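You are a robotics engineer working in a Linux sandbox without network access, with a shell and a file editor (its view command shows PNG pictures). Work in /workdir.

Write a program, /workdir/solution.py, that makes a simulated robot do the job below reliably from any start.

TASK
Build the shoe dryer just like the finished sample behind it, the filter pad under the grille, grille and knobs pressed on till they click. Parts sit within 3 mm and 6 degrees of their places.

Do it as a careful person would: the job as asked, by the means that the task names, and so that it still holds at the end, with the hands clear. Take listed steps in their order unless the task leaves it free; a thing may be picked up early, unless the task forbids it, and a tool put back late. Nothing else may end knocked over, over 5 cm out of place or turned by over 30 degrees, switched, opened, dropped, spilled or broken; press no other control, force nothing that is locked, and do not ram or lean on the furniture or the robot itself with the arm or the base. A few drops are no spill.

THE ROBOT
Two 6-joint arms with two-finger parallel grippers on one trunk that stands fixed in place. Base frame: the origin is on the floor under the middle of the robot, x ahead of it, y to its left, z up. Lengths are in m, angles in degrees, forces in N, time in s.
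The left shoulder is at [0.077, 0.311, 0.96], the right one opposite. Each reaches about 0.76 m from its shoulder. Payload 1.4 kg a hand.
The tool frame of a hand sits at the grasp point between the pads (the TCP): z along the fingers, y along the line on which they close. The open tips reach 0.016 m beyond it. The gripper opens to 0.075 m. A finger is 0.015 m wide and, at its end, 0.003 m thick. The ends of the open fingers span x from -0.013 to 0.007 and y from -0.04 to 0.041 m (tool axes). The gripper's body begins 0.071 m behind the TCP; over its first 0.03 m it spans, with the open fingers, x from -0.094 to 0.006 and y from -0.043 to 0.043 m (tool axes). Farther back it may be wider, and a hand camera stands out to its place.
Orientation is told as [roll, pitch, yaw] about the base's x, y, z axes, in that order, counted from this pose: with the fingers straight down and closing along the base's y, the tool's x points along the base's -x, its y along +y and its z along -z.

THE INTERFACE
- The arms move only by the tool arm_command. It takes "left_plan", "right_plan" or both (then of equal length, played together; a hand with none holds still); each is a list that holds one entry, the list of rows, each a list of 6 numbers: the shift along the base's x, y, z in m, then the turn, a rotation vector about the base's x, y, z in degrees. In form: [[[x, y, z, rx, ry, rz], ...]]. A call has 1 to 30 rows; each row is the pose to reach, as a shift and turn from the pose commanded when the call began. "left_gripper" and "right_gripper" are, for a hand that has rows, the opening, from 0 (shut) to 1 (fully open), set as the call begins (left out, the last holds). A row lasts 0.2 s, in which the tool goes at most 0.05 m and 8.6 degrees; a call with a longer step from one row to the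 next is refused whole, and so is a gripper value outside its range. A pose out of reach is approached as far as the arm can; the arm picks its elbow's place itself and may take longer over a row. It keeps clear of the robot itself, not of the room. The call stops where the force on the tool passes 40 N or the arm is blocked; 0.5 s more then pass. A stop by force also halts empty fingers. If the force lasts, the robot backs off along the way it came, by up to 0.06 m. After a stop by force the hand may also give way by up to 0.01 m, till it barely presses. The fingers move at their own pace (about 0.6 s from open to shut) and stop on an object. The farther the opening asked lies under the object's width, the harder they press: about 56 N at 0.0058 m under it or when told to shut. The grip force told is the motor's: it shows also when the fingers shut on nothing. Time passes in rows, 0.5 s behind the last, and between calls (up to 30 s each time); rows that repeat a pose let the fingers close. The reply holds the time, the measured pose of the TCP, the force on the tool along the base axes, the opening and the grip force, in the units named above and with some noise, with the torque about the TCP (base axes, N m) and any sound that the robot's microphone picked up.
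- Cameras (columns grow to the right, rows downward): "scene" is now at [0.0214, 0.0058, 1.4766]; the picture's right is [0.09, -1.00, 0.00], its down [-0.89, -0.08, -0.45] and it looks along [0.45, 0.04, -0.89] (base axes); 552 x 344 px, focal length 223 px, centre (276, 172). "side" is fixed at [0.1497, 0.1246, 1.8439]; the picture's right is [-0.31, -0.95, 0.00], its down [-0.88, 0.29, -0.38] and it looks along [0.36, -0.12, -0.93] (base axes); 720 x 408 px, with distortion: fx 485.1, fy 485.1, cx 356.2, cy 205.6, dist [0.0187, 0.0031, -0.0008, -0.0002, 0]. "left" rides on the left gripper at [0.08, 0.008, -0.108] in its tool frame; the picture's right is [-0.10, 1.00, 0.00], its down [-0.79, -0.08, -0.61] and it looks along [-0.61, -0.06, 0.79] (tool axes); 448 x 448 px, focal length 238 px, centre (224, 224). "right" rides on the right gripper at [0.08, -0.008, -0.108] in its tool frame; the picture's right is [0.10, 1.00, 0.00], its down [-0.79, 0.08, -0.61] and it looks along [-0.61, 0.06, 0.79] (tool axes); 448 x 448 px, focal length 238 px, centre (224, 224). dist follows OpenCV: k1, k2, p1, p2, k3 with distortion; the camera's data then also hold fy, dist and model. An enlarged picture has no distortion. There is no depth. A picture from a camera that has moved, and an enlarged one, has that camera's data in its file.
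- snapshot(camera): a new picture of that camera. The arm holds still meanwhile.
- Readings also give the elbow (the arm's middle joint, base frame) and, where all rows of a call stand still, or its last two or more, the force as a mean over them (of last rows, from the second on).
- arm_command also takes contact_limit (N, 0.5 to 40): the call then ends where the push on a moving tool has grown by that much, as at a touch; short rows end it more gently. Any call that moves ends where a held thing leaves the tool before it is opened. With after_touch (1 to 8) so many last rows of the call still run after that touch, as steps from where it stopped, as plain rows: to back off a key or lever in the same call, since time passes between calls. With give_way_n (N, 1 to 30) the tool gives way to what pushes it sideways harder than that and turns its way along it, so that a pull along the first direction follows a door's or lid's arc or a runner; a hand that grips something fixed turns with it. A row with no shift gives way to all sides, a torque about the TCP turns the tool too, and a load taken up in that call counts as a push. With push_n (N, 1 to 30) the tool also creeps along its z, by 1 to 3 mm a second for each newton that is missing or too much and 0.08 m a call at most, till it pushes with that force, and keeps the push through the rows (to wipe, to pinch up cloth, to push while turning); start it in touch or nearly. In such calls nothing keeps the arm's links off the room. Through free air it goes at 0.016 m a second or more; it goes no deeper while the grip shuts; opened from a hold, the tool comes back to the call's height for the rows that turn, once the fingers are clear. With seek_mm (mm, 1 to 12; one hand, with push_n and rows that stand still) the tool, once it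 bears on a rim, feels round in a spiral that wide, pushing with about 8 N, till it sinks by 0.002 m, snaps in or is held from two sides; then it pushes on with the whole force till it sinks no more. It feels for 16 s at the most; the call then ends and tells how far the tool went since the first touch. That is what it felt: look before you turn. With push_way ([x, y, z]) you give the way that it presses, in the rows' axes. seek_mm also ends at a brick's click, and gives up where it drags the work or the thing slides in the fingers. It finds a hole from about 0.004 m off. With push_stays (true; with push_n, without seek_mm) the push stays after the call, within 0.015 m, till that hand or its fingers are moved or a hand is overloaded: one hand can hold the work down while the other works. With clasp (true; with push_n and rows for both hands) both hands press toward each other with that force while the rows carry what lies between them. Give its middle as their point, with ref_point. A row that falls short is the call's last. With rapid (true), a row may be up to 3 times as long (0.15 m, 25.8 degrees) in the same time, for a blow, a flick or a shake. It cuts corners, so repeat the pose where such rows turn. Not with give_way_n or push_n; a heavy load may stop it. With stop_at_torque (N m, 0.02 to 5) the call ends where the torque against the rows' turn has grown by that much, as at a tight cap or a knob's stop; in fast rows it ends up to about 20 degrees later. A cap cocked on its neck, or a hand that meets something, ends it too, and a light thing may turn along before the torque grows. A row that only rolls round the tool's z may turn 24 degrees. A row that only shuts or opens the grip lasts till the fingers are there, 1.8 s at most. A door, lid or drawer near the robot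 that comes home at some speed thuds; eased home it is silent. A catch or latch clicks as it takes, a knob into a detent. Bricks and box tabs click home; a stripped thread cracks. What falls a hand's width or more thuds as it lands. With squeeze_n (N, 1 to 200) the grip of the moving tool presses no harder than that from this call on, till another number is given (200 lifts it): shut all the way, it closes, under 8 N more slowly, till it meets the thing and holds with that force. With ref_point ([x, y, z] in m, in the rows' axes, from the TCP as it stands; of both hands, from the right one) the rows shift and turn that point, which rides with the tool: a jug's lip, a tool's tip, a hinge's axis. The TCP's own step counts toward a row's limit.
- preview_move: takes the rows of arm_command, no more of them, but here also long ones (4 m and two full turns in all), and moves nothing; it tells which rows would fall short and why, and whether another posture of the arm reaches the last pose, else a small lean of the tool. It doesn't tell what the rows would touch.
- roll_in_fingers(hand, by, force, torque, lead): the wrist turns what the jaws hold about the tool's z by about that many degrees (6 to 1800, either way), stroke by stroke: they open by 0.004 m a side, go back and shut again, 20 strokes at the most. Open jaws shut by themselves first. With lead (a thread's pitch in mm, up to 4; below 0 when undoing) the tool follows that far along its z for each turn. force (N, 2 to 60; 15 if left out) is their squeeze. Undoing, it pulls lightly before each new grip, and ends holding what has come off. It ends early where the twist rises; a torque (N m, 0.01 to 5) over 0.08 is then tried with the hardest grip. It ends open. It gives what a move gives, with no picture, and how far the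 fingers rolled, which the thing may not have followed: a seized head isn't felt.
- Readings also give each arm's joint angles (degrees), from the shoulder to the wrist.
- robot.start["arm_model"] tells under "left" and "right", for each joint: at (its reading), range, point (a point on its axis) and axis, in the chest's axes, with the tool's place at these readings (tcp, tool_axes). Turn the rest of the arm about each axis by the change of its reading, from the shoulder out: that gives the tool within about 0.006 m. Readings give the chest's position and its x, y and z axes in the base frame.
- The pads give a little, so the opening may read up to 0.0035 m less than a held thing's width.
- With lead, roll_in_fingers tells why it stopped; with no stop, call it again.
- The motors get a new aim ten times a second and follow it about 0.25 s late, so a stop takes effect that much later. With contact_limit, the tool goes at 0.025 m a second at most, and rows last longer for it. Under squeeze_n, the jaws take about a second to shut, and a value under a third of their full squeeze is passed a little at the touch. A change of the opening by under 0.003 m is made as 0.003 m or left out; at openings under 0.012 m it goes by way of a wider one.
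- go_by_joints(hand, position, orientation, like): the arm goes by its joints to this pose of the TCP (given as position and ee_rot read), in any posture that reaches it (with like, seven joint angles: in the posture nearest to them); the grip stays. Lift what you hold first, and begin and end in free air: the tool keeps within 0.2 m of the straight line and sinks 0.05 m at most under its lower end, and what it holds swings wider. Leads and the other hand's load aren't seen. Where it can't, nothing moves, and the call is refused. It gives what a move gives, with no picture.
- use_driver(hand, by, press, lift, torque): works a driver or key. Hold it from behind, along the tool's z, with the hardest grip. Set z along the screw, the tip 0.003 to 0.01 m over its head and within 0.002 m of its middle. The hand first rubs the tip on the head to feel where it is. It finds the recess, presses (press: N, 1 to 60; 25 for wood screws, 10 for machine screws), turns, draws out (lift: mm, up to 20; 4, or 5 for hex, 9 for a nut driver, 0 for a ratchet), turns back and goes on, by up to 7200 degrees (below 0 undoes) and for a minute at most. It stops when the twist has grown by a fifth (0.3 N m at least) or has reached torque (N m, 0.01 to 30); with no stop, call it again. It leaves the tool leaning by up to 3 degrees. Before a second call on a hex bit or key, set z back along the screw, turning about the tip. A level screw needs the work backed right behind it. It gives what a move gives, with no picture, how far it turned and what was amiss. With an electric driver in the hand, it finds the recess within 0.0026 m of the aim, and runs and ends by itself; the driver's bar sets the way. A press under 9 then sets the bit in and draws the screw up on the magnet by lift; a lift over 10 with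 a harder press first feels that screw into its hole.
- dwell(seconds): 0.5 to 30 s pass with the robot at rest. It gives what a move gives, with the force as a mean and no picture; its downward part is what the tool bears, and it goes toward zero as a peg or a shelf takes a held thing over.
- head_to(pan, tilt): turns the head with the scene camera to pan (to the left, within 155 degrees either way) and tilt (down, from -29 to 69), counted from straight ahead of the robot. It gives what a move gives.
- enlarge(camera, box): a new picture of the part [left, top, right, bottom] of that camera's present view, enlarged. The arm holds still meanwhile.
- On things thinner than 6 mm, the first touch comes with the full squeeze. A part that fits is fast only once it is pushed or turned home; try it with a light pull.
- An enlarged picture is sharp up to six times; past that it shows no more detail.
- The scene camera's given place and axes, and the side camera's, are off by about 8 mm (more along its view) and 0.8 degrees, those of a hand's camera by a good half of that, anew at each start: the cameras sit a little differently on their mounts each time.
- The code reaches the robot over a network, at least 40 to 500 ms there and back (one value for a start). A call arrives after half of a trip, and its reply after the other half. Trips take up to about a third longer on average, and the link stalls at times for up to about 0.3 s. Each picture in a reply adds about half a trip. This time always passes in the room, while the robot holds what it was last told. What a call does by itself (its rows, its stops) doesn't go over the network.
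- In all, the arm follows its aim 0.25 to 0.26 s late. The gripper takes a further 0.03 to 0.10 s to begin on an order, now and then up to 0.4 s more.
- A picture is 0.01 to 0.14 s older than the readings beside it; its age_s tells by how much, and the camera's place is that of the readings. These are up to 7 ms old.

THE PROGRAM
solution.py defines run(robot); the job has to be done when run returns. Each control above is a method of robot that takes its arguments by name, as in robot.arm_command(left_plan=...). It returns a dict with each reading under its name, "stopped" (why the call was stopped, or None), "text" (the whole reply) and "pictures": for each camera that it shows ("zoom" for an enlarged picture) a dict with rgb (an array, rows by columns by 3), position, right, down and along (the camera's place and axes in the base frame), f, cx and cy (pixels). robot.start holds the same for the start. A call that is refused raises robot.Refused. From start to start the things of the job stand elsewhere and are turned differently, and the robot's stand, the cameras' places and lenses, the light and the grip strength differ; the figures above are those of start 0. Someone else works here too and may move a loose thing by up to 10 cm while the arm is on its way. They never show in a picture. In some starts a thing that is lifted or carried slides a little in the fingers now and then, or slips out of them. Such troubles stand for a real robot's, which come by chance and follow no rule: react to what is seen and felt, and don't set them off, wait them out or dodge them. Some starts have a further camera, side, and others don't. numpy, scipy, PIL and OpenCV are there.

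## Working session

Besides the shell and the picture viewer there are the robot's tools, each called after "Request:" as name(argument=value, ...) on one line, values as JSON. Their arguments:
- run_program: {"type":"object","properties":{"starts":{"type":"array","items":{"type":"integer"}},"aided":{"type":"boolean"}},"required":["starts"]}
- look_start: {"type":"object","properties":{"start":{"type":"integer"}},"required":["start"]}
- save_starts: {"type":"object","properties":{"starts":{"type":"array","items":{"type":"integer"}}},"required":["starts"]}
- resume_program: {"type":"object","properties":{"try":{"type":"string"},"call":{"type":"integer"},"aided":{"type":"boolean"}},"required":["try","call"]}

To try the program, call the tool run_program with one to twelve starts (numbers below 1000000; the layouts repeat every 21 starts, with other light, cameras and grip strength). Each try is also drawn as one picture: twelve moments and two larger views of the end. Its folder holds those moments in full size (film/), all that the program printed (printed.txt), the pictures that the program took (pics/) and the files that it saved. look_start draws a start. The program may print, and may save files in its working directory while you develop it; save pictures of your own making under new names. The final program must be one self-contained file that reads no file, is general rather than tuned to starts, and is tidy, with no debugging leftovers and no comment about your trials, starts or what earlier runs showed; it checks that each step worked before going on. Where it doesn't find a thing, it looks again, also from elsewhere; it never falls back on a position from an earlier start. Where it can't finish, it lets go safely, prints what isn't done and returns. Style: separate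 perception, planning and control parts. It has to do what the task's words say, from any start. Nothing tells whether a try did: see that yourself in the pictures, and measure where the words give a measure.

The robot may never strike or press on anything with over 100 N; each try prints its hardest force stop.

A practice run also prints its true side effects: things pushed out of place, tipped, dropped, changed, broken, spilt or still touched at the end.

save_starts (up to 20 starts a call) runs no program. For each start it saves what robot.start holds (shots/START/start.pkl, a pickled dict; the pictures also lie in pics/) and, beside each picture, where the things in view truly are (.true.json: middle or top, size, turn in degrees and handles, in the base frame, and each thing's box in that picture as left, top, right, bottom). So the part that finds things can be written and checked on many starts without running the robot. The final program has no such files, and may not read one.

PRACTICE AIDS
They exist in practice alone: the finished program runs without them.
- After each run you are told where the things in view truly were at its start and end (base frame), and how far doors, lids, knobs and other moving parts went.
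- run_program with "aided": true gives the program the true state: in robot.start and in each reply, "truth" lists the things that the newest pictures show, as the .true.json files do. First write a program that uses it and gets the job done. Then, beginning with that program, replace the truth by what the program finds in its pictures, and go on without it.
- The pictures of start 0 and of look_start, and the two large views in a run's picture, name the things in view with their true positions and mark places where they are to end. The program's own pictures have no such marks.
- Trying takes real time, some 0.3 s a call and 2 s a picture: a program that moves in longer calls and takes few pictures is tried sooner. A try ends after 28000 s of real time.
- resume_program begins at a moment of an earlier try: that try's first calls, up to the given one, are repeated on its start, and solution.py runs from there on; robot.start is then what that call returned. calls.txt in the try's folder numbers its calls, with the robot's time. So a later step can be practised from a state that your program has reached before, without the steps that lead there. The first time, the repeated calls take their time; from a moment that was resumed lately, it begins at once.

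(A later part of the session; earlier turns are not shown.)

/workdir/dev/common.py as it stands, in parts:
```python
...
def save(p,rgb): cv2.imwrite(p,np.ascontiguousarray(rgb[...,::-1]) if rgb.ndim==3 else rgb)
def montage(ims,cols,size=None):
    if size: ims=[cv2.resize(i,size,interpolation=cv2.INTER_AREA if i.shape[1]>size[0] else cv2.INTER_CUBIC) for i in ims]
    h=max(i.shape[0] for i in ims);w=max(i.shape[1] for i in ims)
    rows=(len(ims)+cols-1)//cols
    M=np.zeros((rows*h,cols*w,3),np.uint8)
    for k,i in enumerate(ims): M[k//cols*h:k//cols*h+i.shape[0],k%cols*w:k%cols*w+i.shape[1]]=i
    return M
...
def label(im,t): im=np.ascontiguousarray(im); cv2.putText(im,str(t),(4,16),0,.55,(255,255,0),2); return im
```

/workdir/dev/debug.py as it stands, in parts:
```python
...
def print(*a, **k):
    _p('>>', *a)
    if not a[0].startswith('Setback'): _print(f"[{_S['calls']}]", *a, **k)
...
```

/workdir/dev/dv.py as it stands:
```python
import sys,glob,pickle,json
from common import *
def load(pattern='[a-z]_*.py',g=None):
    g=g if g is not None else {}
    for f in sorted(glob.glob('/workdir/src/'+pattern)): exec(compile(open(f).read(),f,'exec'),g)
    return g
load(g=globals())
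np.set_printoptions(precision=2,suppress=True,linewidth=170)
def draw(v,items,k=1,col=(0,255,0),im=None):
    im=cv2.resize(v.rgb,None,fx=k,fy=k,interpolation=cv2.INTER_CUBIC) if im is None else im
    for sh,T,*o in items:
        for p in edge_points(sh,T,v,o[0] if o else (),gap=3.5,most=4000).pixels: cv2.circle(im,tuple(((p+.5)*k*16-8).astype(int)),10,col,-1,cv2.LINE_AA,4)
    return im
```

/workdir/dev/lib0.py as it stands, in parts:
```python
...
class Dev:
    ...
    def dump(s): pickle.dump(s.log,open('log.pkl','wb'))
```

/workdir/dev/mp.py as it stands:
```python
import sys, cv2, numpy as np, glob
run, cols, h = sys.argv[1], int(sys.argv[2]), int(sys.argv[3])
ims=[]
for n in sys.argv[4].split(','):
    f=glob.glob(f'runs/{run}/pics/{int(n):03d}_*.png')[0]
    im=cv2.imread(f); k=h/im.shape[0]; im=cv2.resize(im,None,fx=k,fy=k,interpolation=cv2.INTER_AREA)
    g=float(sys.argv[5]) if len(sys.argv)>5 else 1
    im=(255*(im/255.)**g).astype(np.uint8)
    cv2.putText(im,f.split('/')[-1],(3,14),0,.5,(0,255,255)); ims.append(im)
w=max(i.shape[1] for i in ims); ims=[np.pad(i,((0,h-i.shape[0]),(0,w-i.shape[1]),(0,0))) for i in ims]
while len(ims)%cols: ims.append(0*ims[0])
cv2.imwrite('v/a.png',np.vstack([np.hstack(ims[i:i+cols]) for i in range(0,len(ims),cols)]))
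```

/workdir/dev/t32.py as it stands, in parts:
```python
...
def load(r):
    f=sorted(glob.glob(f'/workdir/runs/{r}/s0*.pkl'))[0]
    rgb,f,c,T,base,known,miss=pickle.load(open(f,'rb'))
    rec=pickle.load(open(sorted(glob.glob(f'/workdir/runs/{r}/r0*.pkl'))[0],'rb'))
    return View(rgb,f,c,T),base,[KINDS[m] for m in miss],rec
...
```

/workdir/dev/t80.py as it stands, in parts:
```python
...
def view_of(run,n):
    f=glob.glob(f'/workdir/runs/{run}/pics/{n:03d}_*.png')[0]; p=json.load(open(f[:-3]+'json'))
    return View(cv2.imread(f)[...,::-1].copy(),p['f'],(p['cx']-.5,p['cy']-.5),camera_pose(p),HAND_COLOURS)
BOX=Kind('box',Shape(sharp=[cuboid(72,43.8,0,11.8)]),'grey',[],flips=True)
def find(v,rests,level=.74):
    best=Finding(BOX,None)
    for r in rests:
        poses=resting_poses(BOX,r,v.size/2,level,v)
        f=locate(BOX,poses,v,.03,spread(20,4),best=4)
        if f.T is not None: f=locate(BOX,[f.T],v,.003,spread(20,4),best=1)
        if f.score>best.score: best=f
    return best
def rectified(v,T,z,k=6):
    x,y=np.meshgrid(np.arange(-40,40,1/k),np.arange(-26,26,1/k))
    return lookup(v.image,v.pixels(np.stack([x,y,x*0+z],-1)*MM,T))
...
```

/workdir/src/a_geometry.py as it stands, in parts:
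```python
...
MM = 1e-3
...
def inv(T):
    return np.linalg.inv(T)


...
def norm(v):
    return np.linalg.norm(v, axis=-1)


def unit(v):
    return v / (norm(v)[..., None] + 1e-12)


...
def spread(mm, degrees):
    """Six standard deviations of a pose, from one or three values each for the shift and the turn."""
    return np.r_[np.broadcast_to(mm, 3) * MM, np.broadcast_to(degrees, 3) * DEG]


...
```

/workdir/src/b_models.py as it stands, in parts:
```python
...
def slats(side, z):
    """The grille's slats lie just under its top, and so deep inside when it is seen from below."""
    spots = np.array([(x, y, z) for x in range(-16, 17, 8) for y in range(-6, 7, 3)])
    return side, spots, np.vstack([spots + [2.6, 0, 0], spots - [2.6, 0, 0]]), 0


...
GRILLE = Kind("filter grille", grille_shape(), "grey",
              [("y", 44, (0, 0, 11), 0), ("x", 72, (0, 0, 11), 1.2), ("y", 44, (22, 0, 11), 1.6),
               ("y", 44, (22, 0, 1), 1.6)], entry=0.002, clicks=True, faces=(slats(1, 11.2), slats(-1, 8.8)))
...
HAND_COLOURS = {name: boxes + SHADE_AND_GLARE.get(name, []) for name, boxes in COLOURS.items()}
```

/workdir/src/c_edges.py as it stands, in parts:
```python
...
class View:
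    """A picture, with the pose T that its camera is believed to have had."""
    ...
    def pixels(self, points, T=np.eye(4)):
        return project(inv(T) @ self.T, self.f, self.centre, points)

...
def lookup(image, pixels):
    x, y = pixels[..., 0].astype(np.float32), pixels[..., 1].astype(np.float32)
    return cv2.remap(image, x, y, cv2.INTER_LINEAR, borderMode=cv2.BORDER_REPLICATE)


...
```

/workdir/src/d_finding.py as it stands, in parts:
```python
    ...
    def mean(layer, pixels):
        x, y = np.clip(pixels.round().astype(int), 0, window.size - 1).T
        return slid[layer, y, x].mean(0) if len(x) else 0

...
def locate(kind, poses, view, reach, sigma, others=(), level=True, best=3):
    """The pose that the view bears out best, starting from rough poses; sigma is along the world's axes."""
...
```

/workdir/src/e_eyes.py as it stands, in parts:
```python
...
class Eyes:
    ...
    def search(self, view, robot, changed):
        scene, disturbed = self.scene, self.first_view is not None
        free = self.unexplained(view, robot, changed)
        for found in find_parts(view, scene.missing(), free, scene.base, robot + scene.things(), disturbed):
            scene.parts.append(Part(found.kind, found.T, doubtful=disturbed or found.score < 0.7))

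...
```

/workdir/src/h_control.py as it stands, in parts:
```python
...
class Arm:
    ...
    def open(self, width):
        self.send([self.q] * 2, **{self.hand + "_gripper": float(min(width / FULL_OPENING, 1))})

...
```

View /workdir/v/a.png

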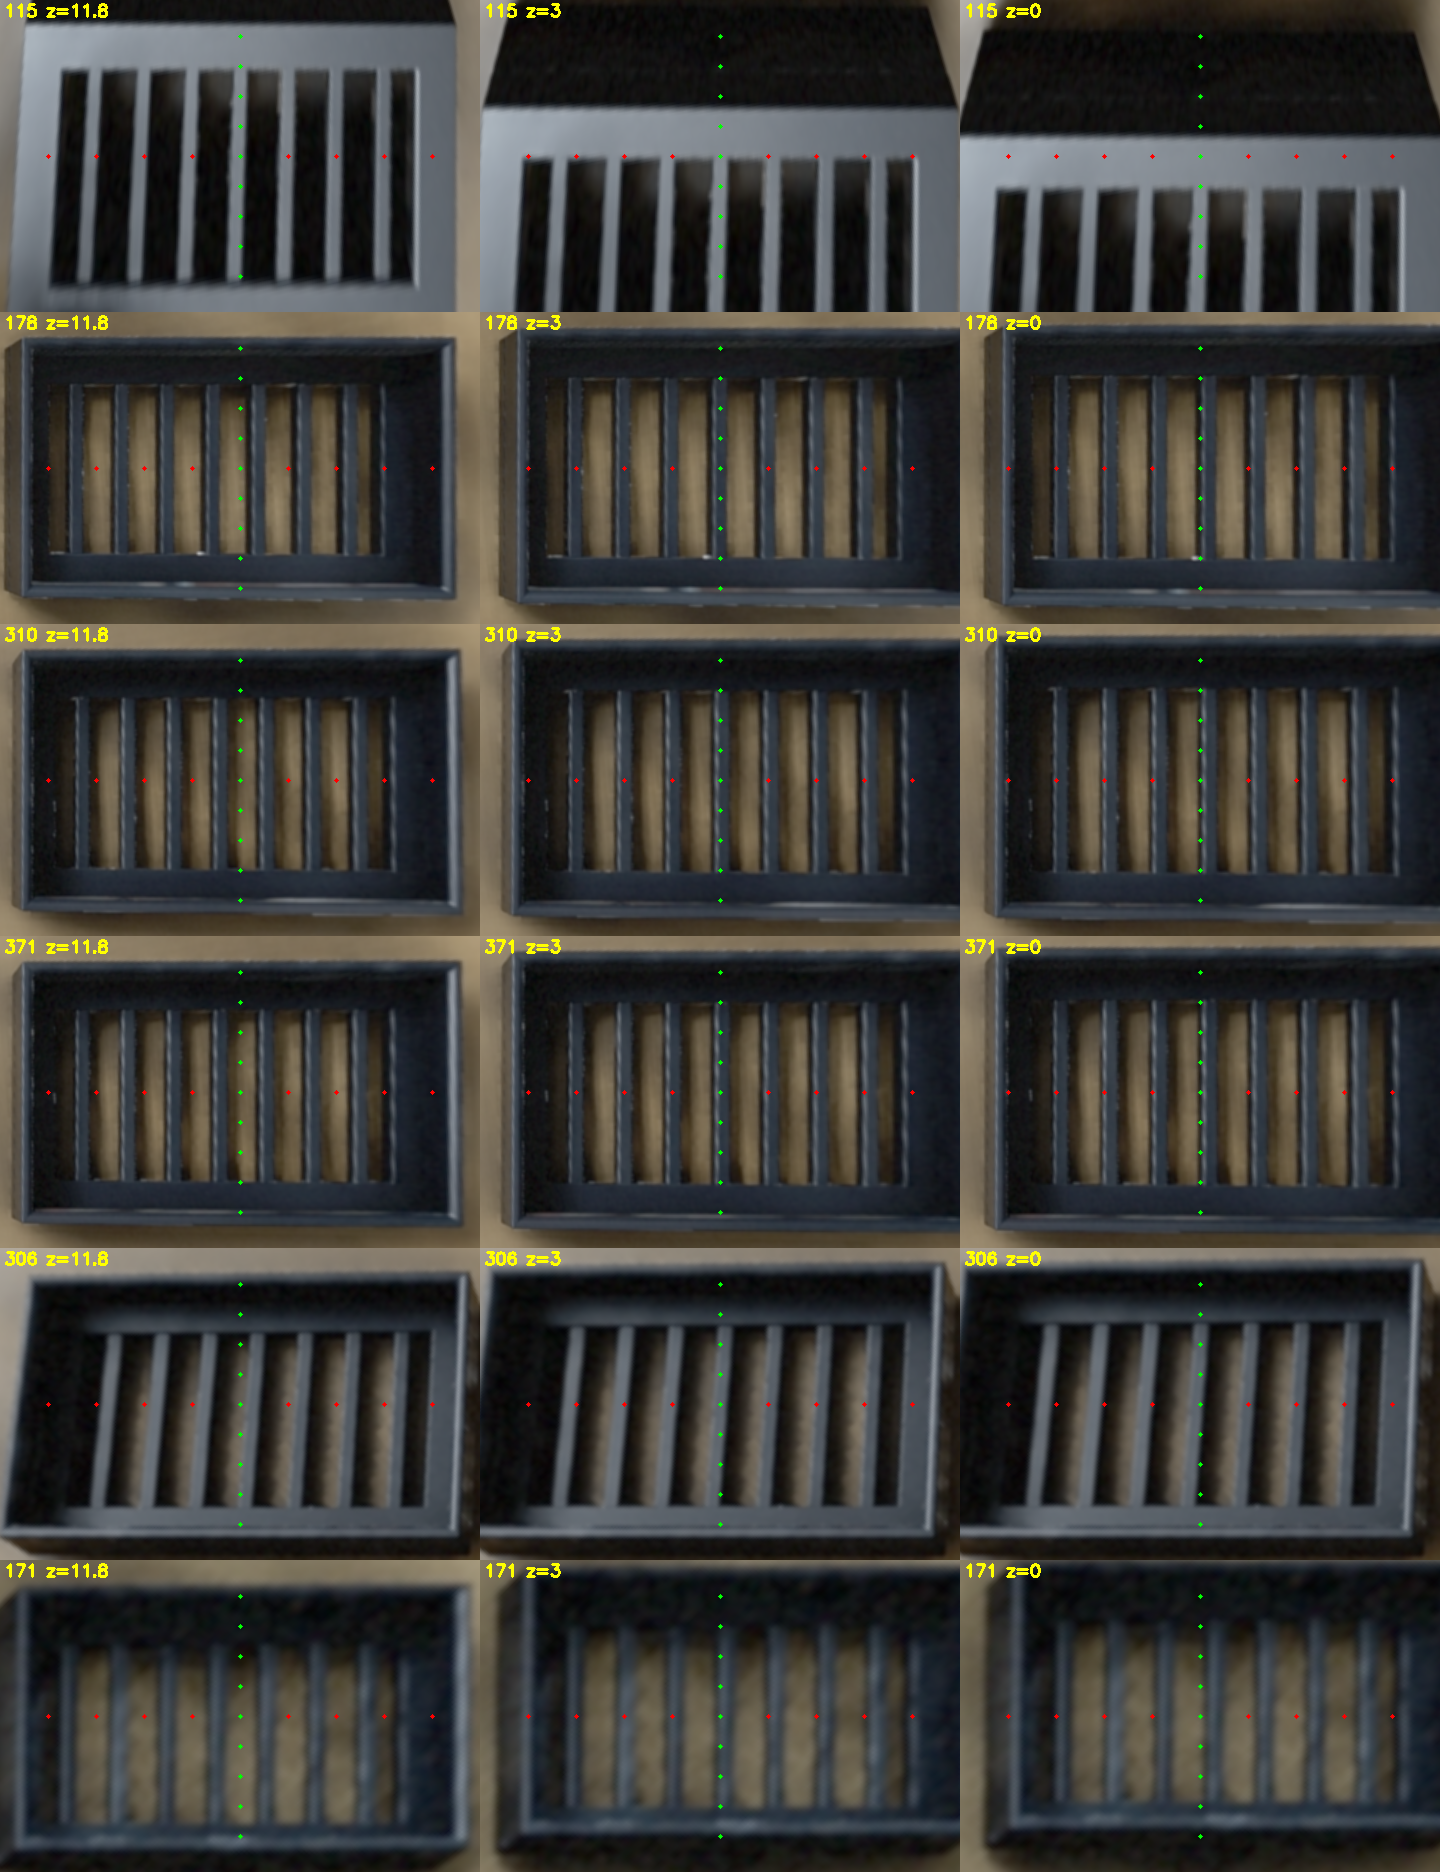

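```bash
cd /workdir/dev && cat rec.py; ls ../runs/*/ | grep -c '^r0'; grep -h 'identify filter grille' ../runs/*/log.txt | cut -c1-120; python3 - <<'E'
import cv2,glob
fs=sorted(glob.glob('/workdir/runs/044_start119/pics/*_zoom.png'),key=lambda f:int(f.split('/')[-1].split('_')[0]))
print(len(fs))
E
```

```text
from dv import *
import common,time
KINDS={k.name:k for k in list(globals().values()) if isinstance(k,Kind)}
def rec(f):
    r=pickle.load(open(f,'rb')); r['kind']=KINDS[r['kind']]; r['name']=f.split('/')[-2][:3]+'_'+f.split('/')[-2].split('start')[1]+':'+f[-8:-4]
    r['views']=[View(cv2.imdecode(a,1),b,c,d,COLOURS if i else HAND_COLOURS) for i,(a,b,c,d) in enumerate(r['views'])]; r['others']=[(eval(s),X) for s,X in r['others']]; return r
def recs(run): return sorted(glob.glob(f'/workdir/runs/{run}*/r*.pkl'))
11755
[187] identify filter grille 0.63 at [413.5 33.7 776.4] tilt 90 e[-2. 2.4 1.1] t90 7s
[52] identify filter grille 0.57 at [576. -43.4 748.9] tilt 90 e[204.5 -133.2 15.8] t0 12s
[48] identify filter grille 0.64 at [392.1 -314.9 783.4] tilt 68 e[42.5 -207.7 40.9] t0 9s
[95] identify filter grille 0.49 at [380.1 -295.5 821.7] tilt 115 e[30.6 -188.3 79.3] t0 9s
[151] identify filter grille 0.69 at [392.6 -292.1 784.4] tilt 70 e[43.1 -185. 41.9] t0 9s
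[182] identify filter grille 0.76 at [434.6 -317.1 742.1] tilt 0 e[85. -210.1 -0.4] t0 9s
[79] identify filter grille 0.89 at [273.1 404.5 755.1] tilt 1 e[-1.4 0.4 0.6] t0 2s
[140] identify filter grille 0.88 at [514.4 -361.9 736.8] tilt 1 e[-1.6 -0.1 0.3] t0 2s
[109] identify filter grille 0.34 at [296.6 319.2 809.2] tilt 117 e[-97.3 370.6 61.2] t0 10s
[154] identify filter grille 0.92 at [386.9 -51.1 751.6] tilt 1 e[-2.4 1.4 3.7] t0 2s
[113] identify filter grille 0.92 at [360.2 99.4 744.4] tilt 1 e[-0.3 1.4 1.4] t0 6s
[126] identify filter grille 0.92 at [314.6 133.5 745.5] tilt 1 e[-2.2 -2. 2.6] t0 3s
[119] identify filter grille 0.91 at [374.5 -146.2 754.1] tilt 1 e[-2.4 0.6 1.9] t0 4s
[120] identify filter grille 0.91 at [374.7 -145.7 754.3] tilt 0 e[-1.3 1.1 2.1] t0 2s
[167] identify filter grille 0.86 at [453.6 -113.1 746.7] tilt 1 e[-6.6 -0.5 0.] t0 2s
745
```

```bash
cd /workdir/dev && cat > t81.py <<'E'
from t80 import *
fs=sorted(glob.glob('/workdir/runs/044_start119/pics/*_zoom.png'),key=lambda f:int(f.split('/')[-1].split('_')[0]))
ns=[int(f.split('/')[-1].split('_')[0]) for f in fs]
info={n:json.load(open(f[:-3]+'json')) for n,f in zip(ns,fs)}
head=lambda n: info[n]['position'][2]>1.3
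sel=[]
for i,n in enumerate(ns[:-2]):
    if n>110 and head(n) and info[n]['f']>800 and not head(ns[i+1]) and head(ns[i-1]): sel+=[n,ns[i+1],ns[i+2]]
out=[]
for n in sel[int(sys.argv[1])::2]:
    v=view_of('044_start119',n);f=find(v,BOX.rests,.735)
    out.append((n,head(n),f.score,f.T))
pickle.dump(out,open(f'g119_{sys.argv[1]}.pkl','wb'));print(len(out))
E
export OMP_NUM_THREADS=1; time (python3 t81.py 0 & python3 t81.py 1; wait)
cat > t82.py <<'E'
from t80 import *
D=sorted(pickle.load(open('g119_0.pkl','rb'))+pickle.load(open('g119_1.pkl','rb')),key=lambda d:d[0]);ims=[]
for n,h,s,T in D:
    if s<.55: continue
    v=view_of('044_start119',n)
    if (inv(T)@v.T)[2,3]<0: T=T@BOX.flip
    c=unit((inv(T)@v.T)[:3,3])[2]
    if c<.3: continue
    im=(255*(rectified(v,T,11.8,2)/255)**.55).astype(np.uint8);ims.append(label(im,f"{n}{'h'*h}"))
print(len(ims));save('../v/a.png',montage(ims,12))
E
python3 t82.py
```

```text
23
22
41
real	0m13.721s
user	0m19.973s
sys	0m0.420s
```

View /workdir/v/a.png

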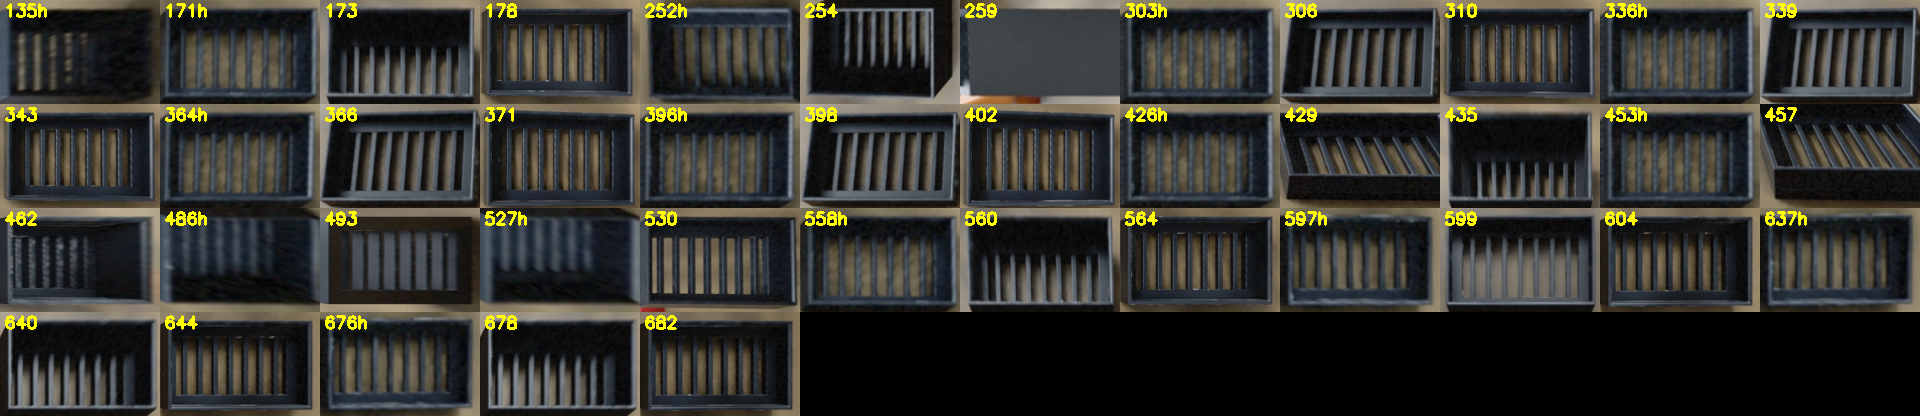

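```bash
cd /workdir && python3 dev/mp.py 044_start119 8 220 $(ls runs/044_start119/pics | grep zoom.png | sort -n | awk -F_ '$1>677 && $1<1000{print $1}' | python3 -c "
import sys
n=[int(x) for x in sys.stdin]
out=[]
import cv2
for k in n:
    im=cv2.imread(f'runs/044_start119/pics/{k:03d}_zoom.png')
    if im is not None and im.shape[0]==im.shape[1]: out.append(k)
print(','.join(map(str,out[:40])))") 0.7
```

```text
(no output)
```

View /workdir/v/a.png

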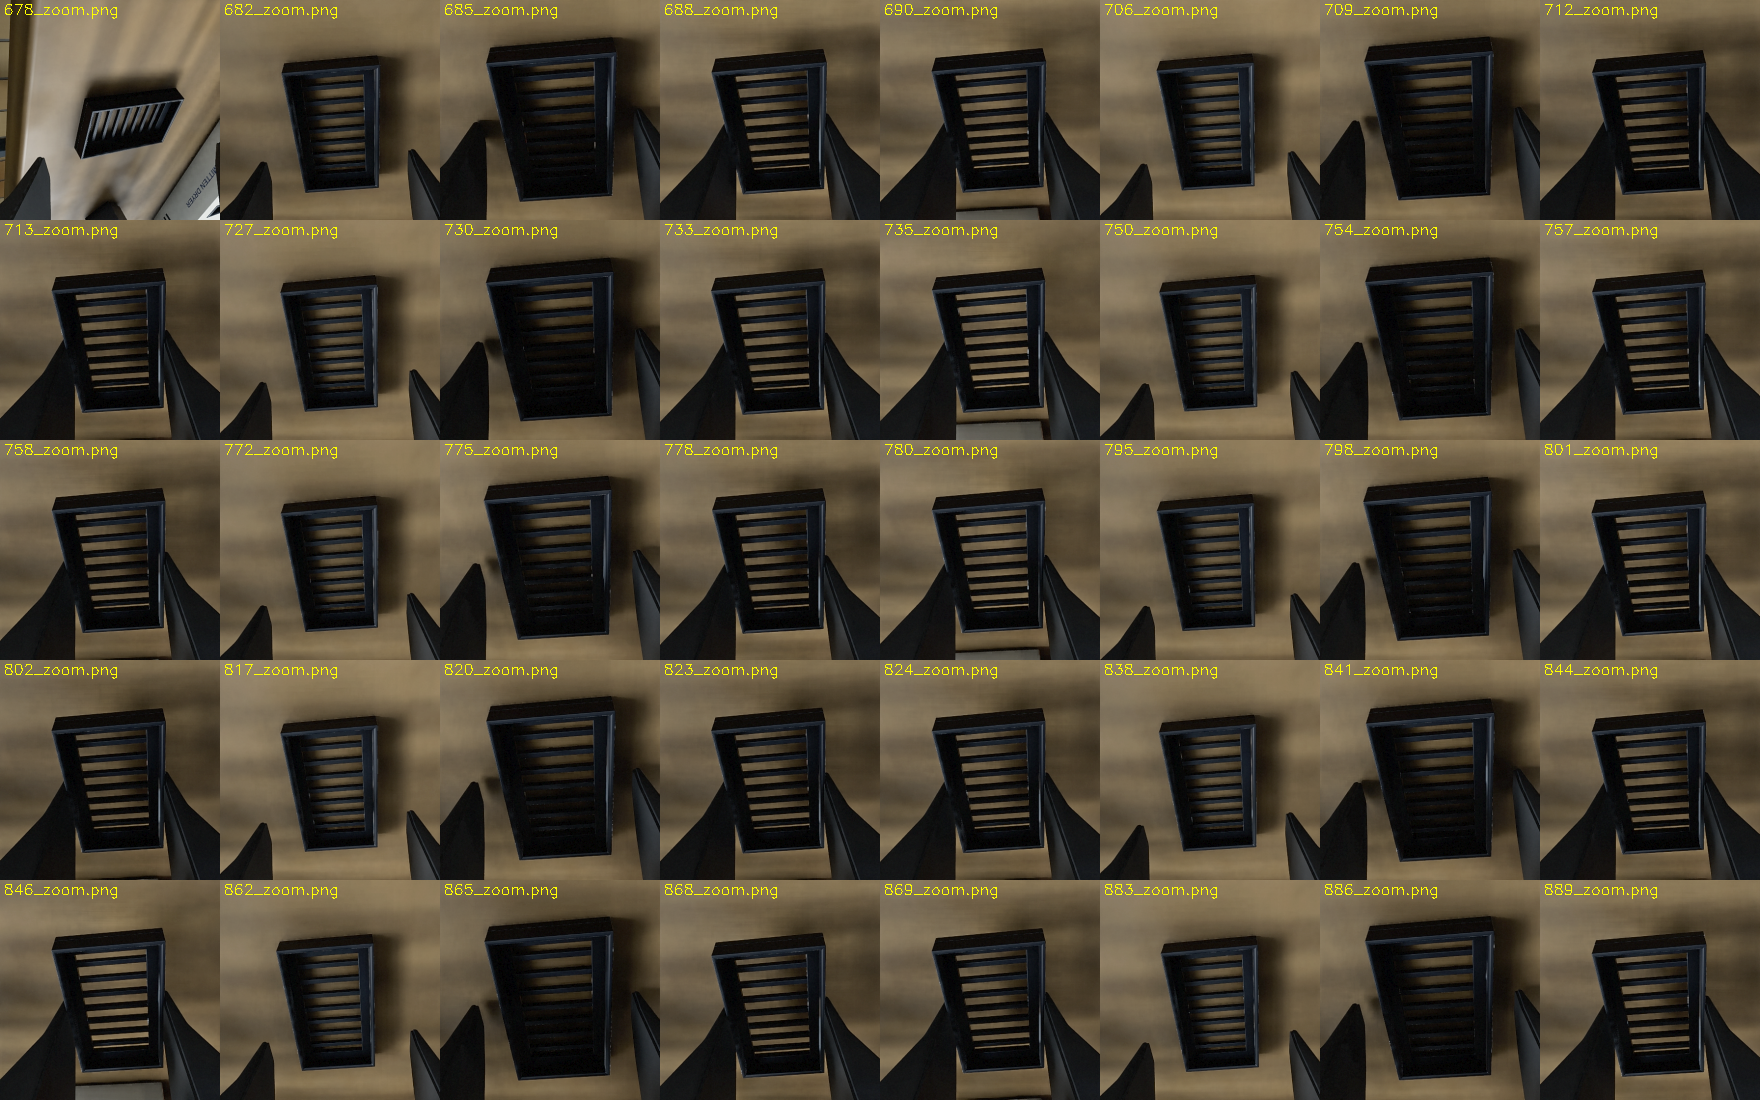

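```bash
cd /workdir/dev && cat > t83.py <<'E'
from t80 import *
import random
random.seed(1)
D=[]
for n,h,s,T in sorted(pickle.load(open('g119_0.pkl','rb'))+pickle.load(open('g119_1.pkl','rb')),key=lambda d:d[0]):
    if s<.55 or n in (259,429,457): continue
    v=view_of('044_start119',n)
    if (inv(T)@v.T)[2,3]<0: T=T@BOX.flip
    if unit((inv(T)@v.T)[:3,3])[2]<.3: continue
    D.append((f"{n}{'h'*h}",n==493,v.rgb,v.f,v.centre,v.T,T))
files=[]
for d in glob.glob('/workdir/runs/0[34]*'):
    if not os.path.exists(d+'/log.txt'): continue
    on=False;k=0
    for l in open(d+'/log.txt'):
        if '==' in l: on='grille' in l;k=0
        n=l[1:l.find(']')]
        if (on and ' look ' in l and k==0 and 't0' in l) or ('identify filter grille 0.[89]' and re.search(r'identify filter grille 0.[89].* t0',l)) or (on and ' seat ' in l and '==' not in l and k==2):
            files.append(f'{d}/r{int(n):04d}.pkl')
        if on and re.search(r'\] (look|seat|hold) ',l): k+= (' hold ' in l) or k==0 and ' look ' in l
for f in files:
    if not os.path.exists(f): continue
    r=pickle.load(open(f,'rb'));T=r['T'][2] if r['tag']=='ident' else r['T']
    for i,(a,b,c,d) in enumerate(r['views']):
        if r['tag']=='seat' and i==0: continue
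        v=View(cv2.imdecode(a,1),b,c,d,HAND_COLOURS)
        if r['tag']=='look': T=locate(GRILLE,[T],v,.012,spread(3,2),best=1).T
        X=locate(BOX,[T],v,.003,spread(2,.7),best=1).T
        if unit((inv(X)@v.T)[:3,3])[2]>.3: D.append((f.split('/')[-2][4:].replace('start','')+r['tag'][0]+'h'*i,True,v.rgb,v.f,v.centre,v.T,X))
pickle.dump(D,open('grille_set.pkl','wb'));print(len(D),sum(d[1] for d in D))
E
python3 t83.py; cat > t84.py <<'E'
from t80 import *
D=pickle.load(open('grille_set.pkl','rb'))
def grid(z,eye):
    x,y=np.mgrid[-33:33.1:1,-18:18.1:1.5].reshape(2,-1)
    slot=(abs(x)<29)&(abs(y)<14.9); dx=abs((x+4)%8-4)
    gap=(abs(x)<28.1)&(abs(y)<13.9)&(dx>1.9); mat=(abs(x)>29.9)|(abs(y)>15.9)|(dx<.5)
    P=np.c_[x,y,x*0+z]; up=P+(eye-P)*((11.8-z)/(eye[2]-z))
    vis=(abs(up[:,0])<33.5)&(abs(up[:,1])<19.4)
    return P,gap&vis,mat&vis
def r2(v,T,z):
    P,g,m=grid(z,(inv(T)@v.T)[:3,3]/MM); c=np.log(lookup(v.image,v.pixels(P*MM,T)[None])[0]+15)
    if g.sum()<10: return 0
    d=c[g].mean(0)-c[m].mean(0); return (d@d)/(d@d+2*(c[g].var(0).sum()+c[m].var(0).sum()))
def pairs(v,T,z):
    eye=(inv(T)@v.T)[:3,3]/MM
    def col(P):
        up=P+(eye-P)*((11.8-z)/(eye[2]-z)); vis=(abs(up[:,0])<33.5)&(abs(up[:,1])<19.4)
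        return np.log(lookup(v.image,v.pixels(P*MM,T)[None])[0]+15),vis
    x,y=np.mgrid[-24:25:8,-18:18.1:1.5].reshape(2,-1);P=np.c_[x,y,x*0+z]
    (a,va),(b,vb),(c,vc)=col(P),col(P+[3,0,0]),col(P-[3,0,0])
    d=a-(b+c)/2; ok=va&vb&vc; inside=abs(y)<14; out=abs(y)>16
    return norm(d[ok&inside].mean(0)) - (norm(d[ok&out]).mean() if (ok&out).any() else 0)
def lines(v,T,z,k=2.5):
    # share of the gradient energy that lies on the predicted edges
    eye=(inv(T)@v.T)[:3,3]/MM
    x,y=np.meshgrid(np.arange(-34,34.01,1/k),np.arange(-20,20.01,1/k));P=np.stack([x,y,x*0+z],-1)
    up=P+(eye-P)*((11.8-z)/(eye[2]-z)); vis=(abs(up[...,0])<33)&(abs(up[...,1])<19)
    im=np.log(lookup(v.image,v.pixels(P*MM,T))+15)
    gx=norm(cv2.Sobel(im,-1,1,0));
    t=np.exp(-.5*((abs((x+4)%8-4)-1.1)/.7)**2)*(abs(x)<27)+np.exp(-.5*((abs(x)-29.1)/.7)**2); t=t*(abs(y)<14.9)
    return np.corrcoef(gx[vis],t[vis])[0,1] if vis.sum()>50 else 0
def old(v,T,z):
    s=slats(1,z); b=lambda P:np.log(lookup(v.image,v.pixels(P*MM,T)[None]).sum(-1)+15).mean()
    return b(s[1])-b(s[2])
if __name__=='__main__':
  V=[(n,up,View(rgb,f,c,C),T) for n,up,rgb,f,c,C,T in D]
  for m in (old,r2,pairs,lines):
    e=np.array([m(v,T,11.3)-m(v,T,3) for n,up,v,T in V]);up=np.array([d[1] for d in V]);h=np.array(['h' in d[0] for d in V])
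    print(m.__name__)
    for nm,s in (('up hand',up&~h),('up head',up&h),('down hand',~up&~h),('down head',~up&h)):
        print('  ',nm,s.sum(),np.percentile(e[s],[0,10,50,90,100]).round(2).tolist(),'wrong',[V[i][0] for i in np.flatnonzero(s&((e>0)!=up))][:12])
E
python3 t84.py
```

```text
354 317
old
   up hand 98 [-1.42, 0.31, 0.89, 1.94, 2.69] wrong ['493', '70l']
   up head 219 [-1.27, -0.15, -0.0, 0.12, 1.51] wrong ['3000sh', '3000sh', '1016sh', '1016sh', '1016sh', '48sh', '140sh', '77sh', '77sh', '35sh', '35sh', '1009sh']
   down hand 22 [-0.9, -0.67, -0.2, 0.41, 1.21] wrong ['178', '310', '343', '530', '564', '599']
   down head 15 [-0.1, 0.12, 0.2, 0.49, 0.68] wrong ['171h', '252h', '303h', '336h', '364h', '396h', '426h', '453h', '486h', '527h', '558h', '597h']
r2
   up hand 98 [-0.04, 0.4, 0.63, 0.87, 0.95] wrong ['45l', '1012l', '71l']
   up head 219 [-0.18, -0.05, 0.02, 0.17, 0.84] wrong ['1016sh', '1016sh', '48sh', '1009sh', '1009sh', '98sh', '50sh', '45sh', '45sh', '79sh', '3005sh', '3005sh']
   down hand 22 [-0.43, -0.11, -0.05, 0.07, 0.09] wrong ['173', '310', '343', '371', '402', '560']
   down head 15 [-0.25, -0.19, -0.07, 0.03, 0.05] wrong ['303h', '336h', '426h', '453h']
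pairs
   up hand 98 [-0.08, 0.37, 1.03, 3.52, 5.31] wrong ['1012l', '71l']
   up head 219 [-0.22, -0.08, 0.09, 1.02, 3.0] wrong ['3000sh', '3000sh', '48sh', '48sh', '140sh', '140sh', '77sh', '77sh', '98sh', '63sh', '45sh', '45sh']
   down hand 22 [-1.68, -1.27, -0.57, -0.06, 0.12] wrong ['599']
   down head 15 [-0.36, -0.36, -0.17, 0.05, 0.06] wrong ['135h', '486h', '527h']
lines
   up hand 98 [-0.02, 0.49, 0.68, 0.78, 0.88] wrong ['45l', '70l']
   up head 219 [-0.07, -0.02, 0.1, 0.34, 0.9] wrong ['48sh', '48sh', '35sh', '35sh', '35sh', '98sh', '56sh', '45sh', '81sh', '56sh', '73sh', '73sh']
   down hand 22 [-0.49, -0.43, -0.24, -0.12, 0.16] wrong ['254', '599']
   down head 15 [-0.65, -0.63, -0.48, -0.14, -0.1] wrong []
```

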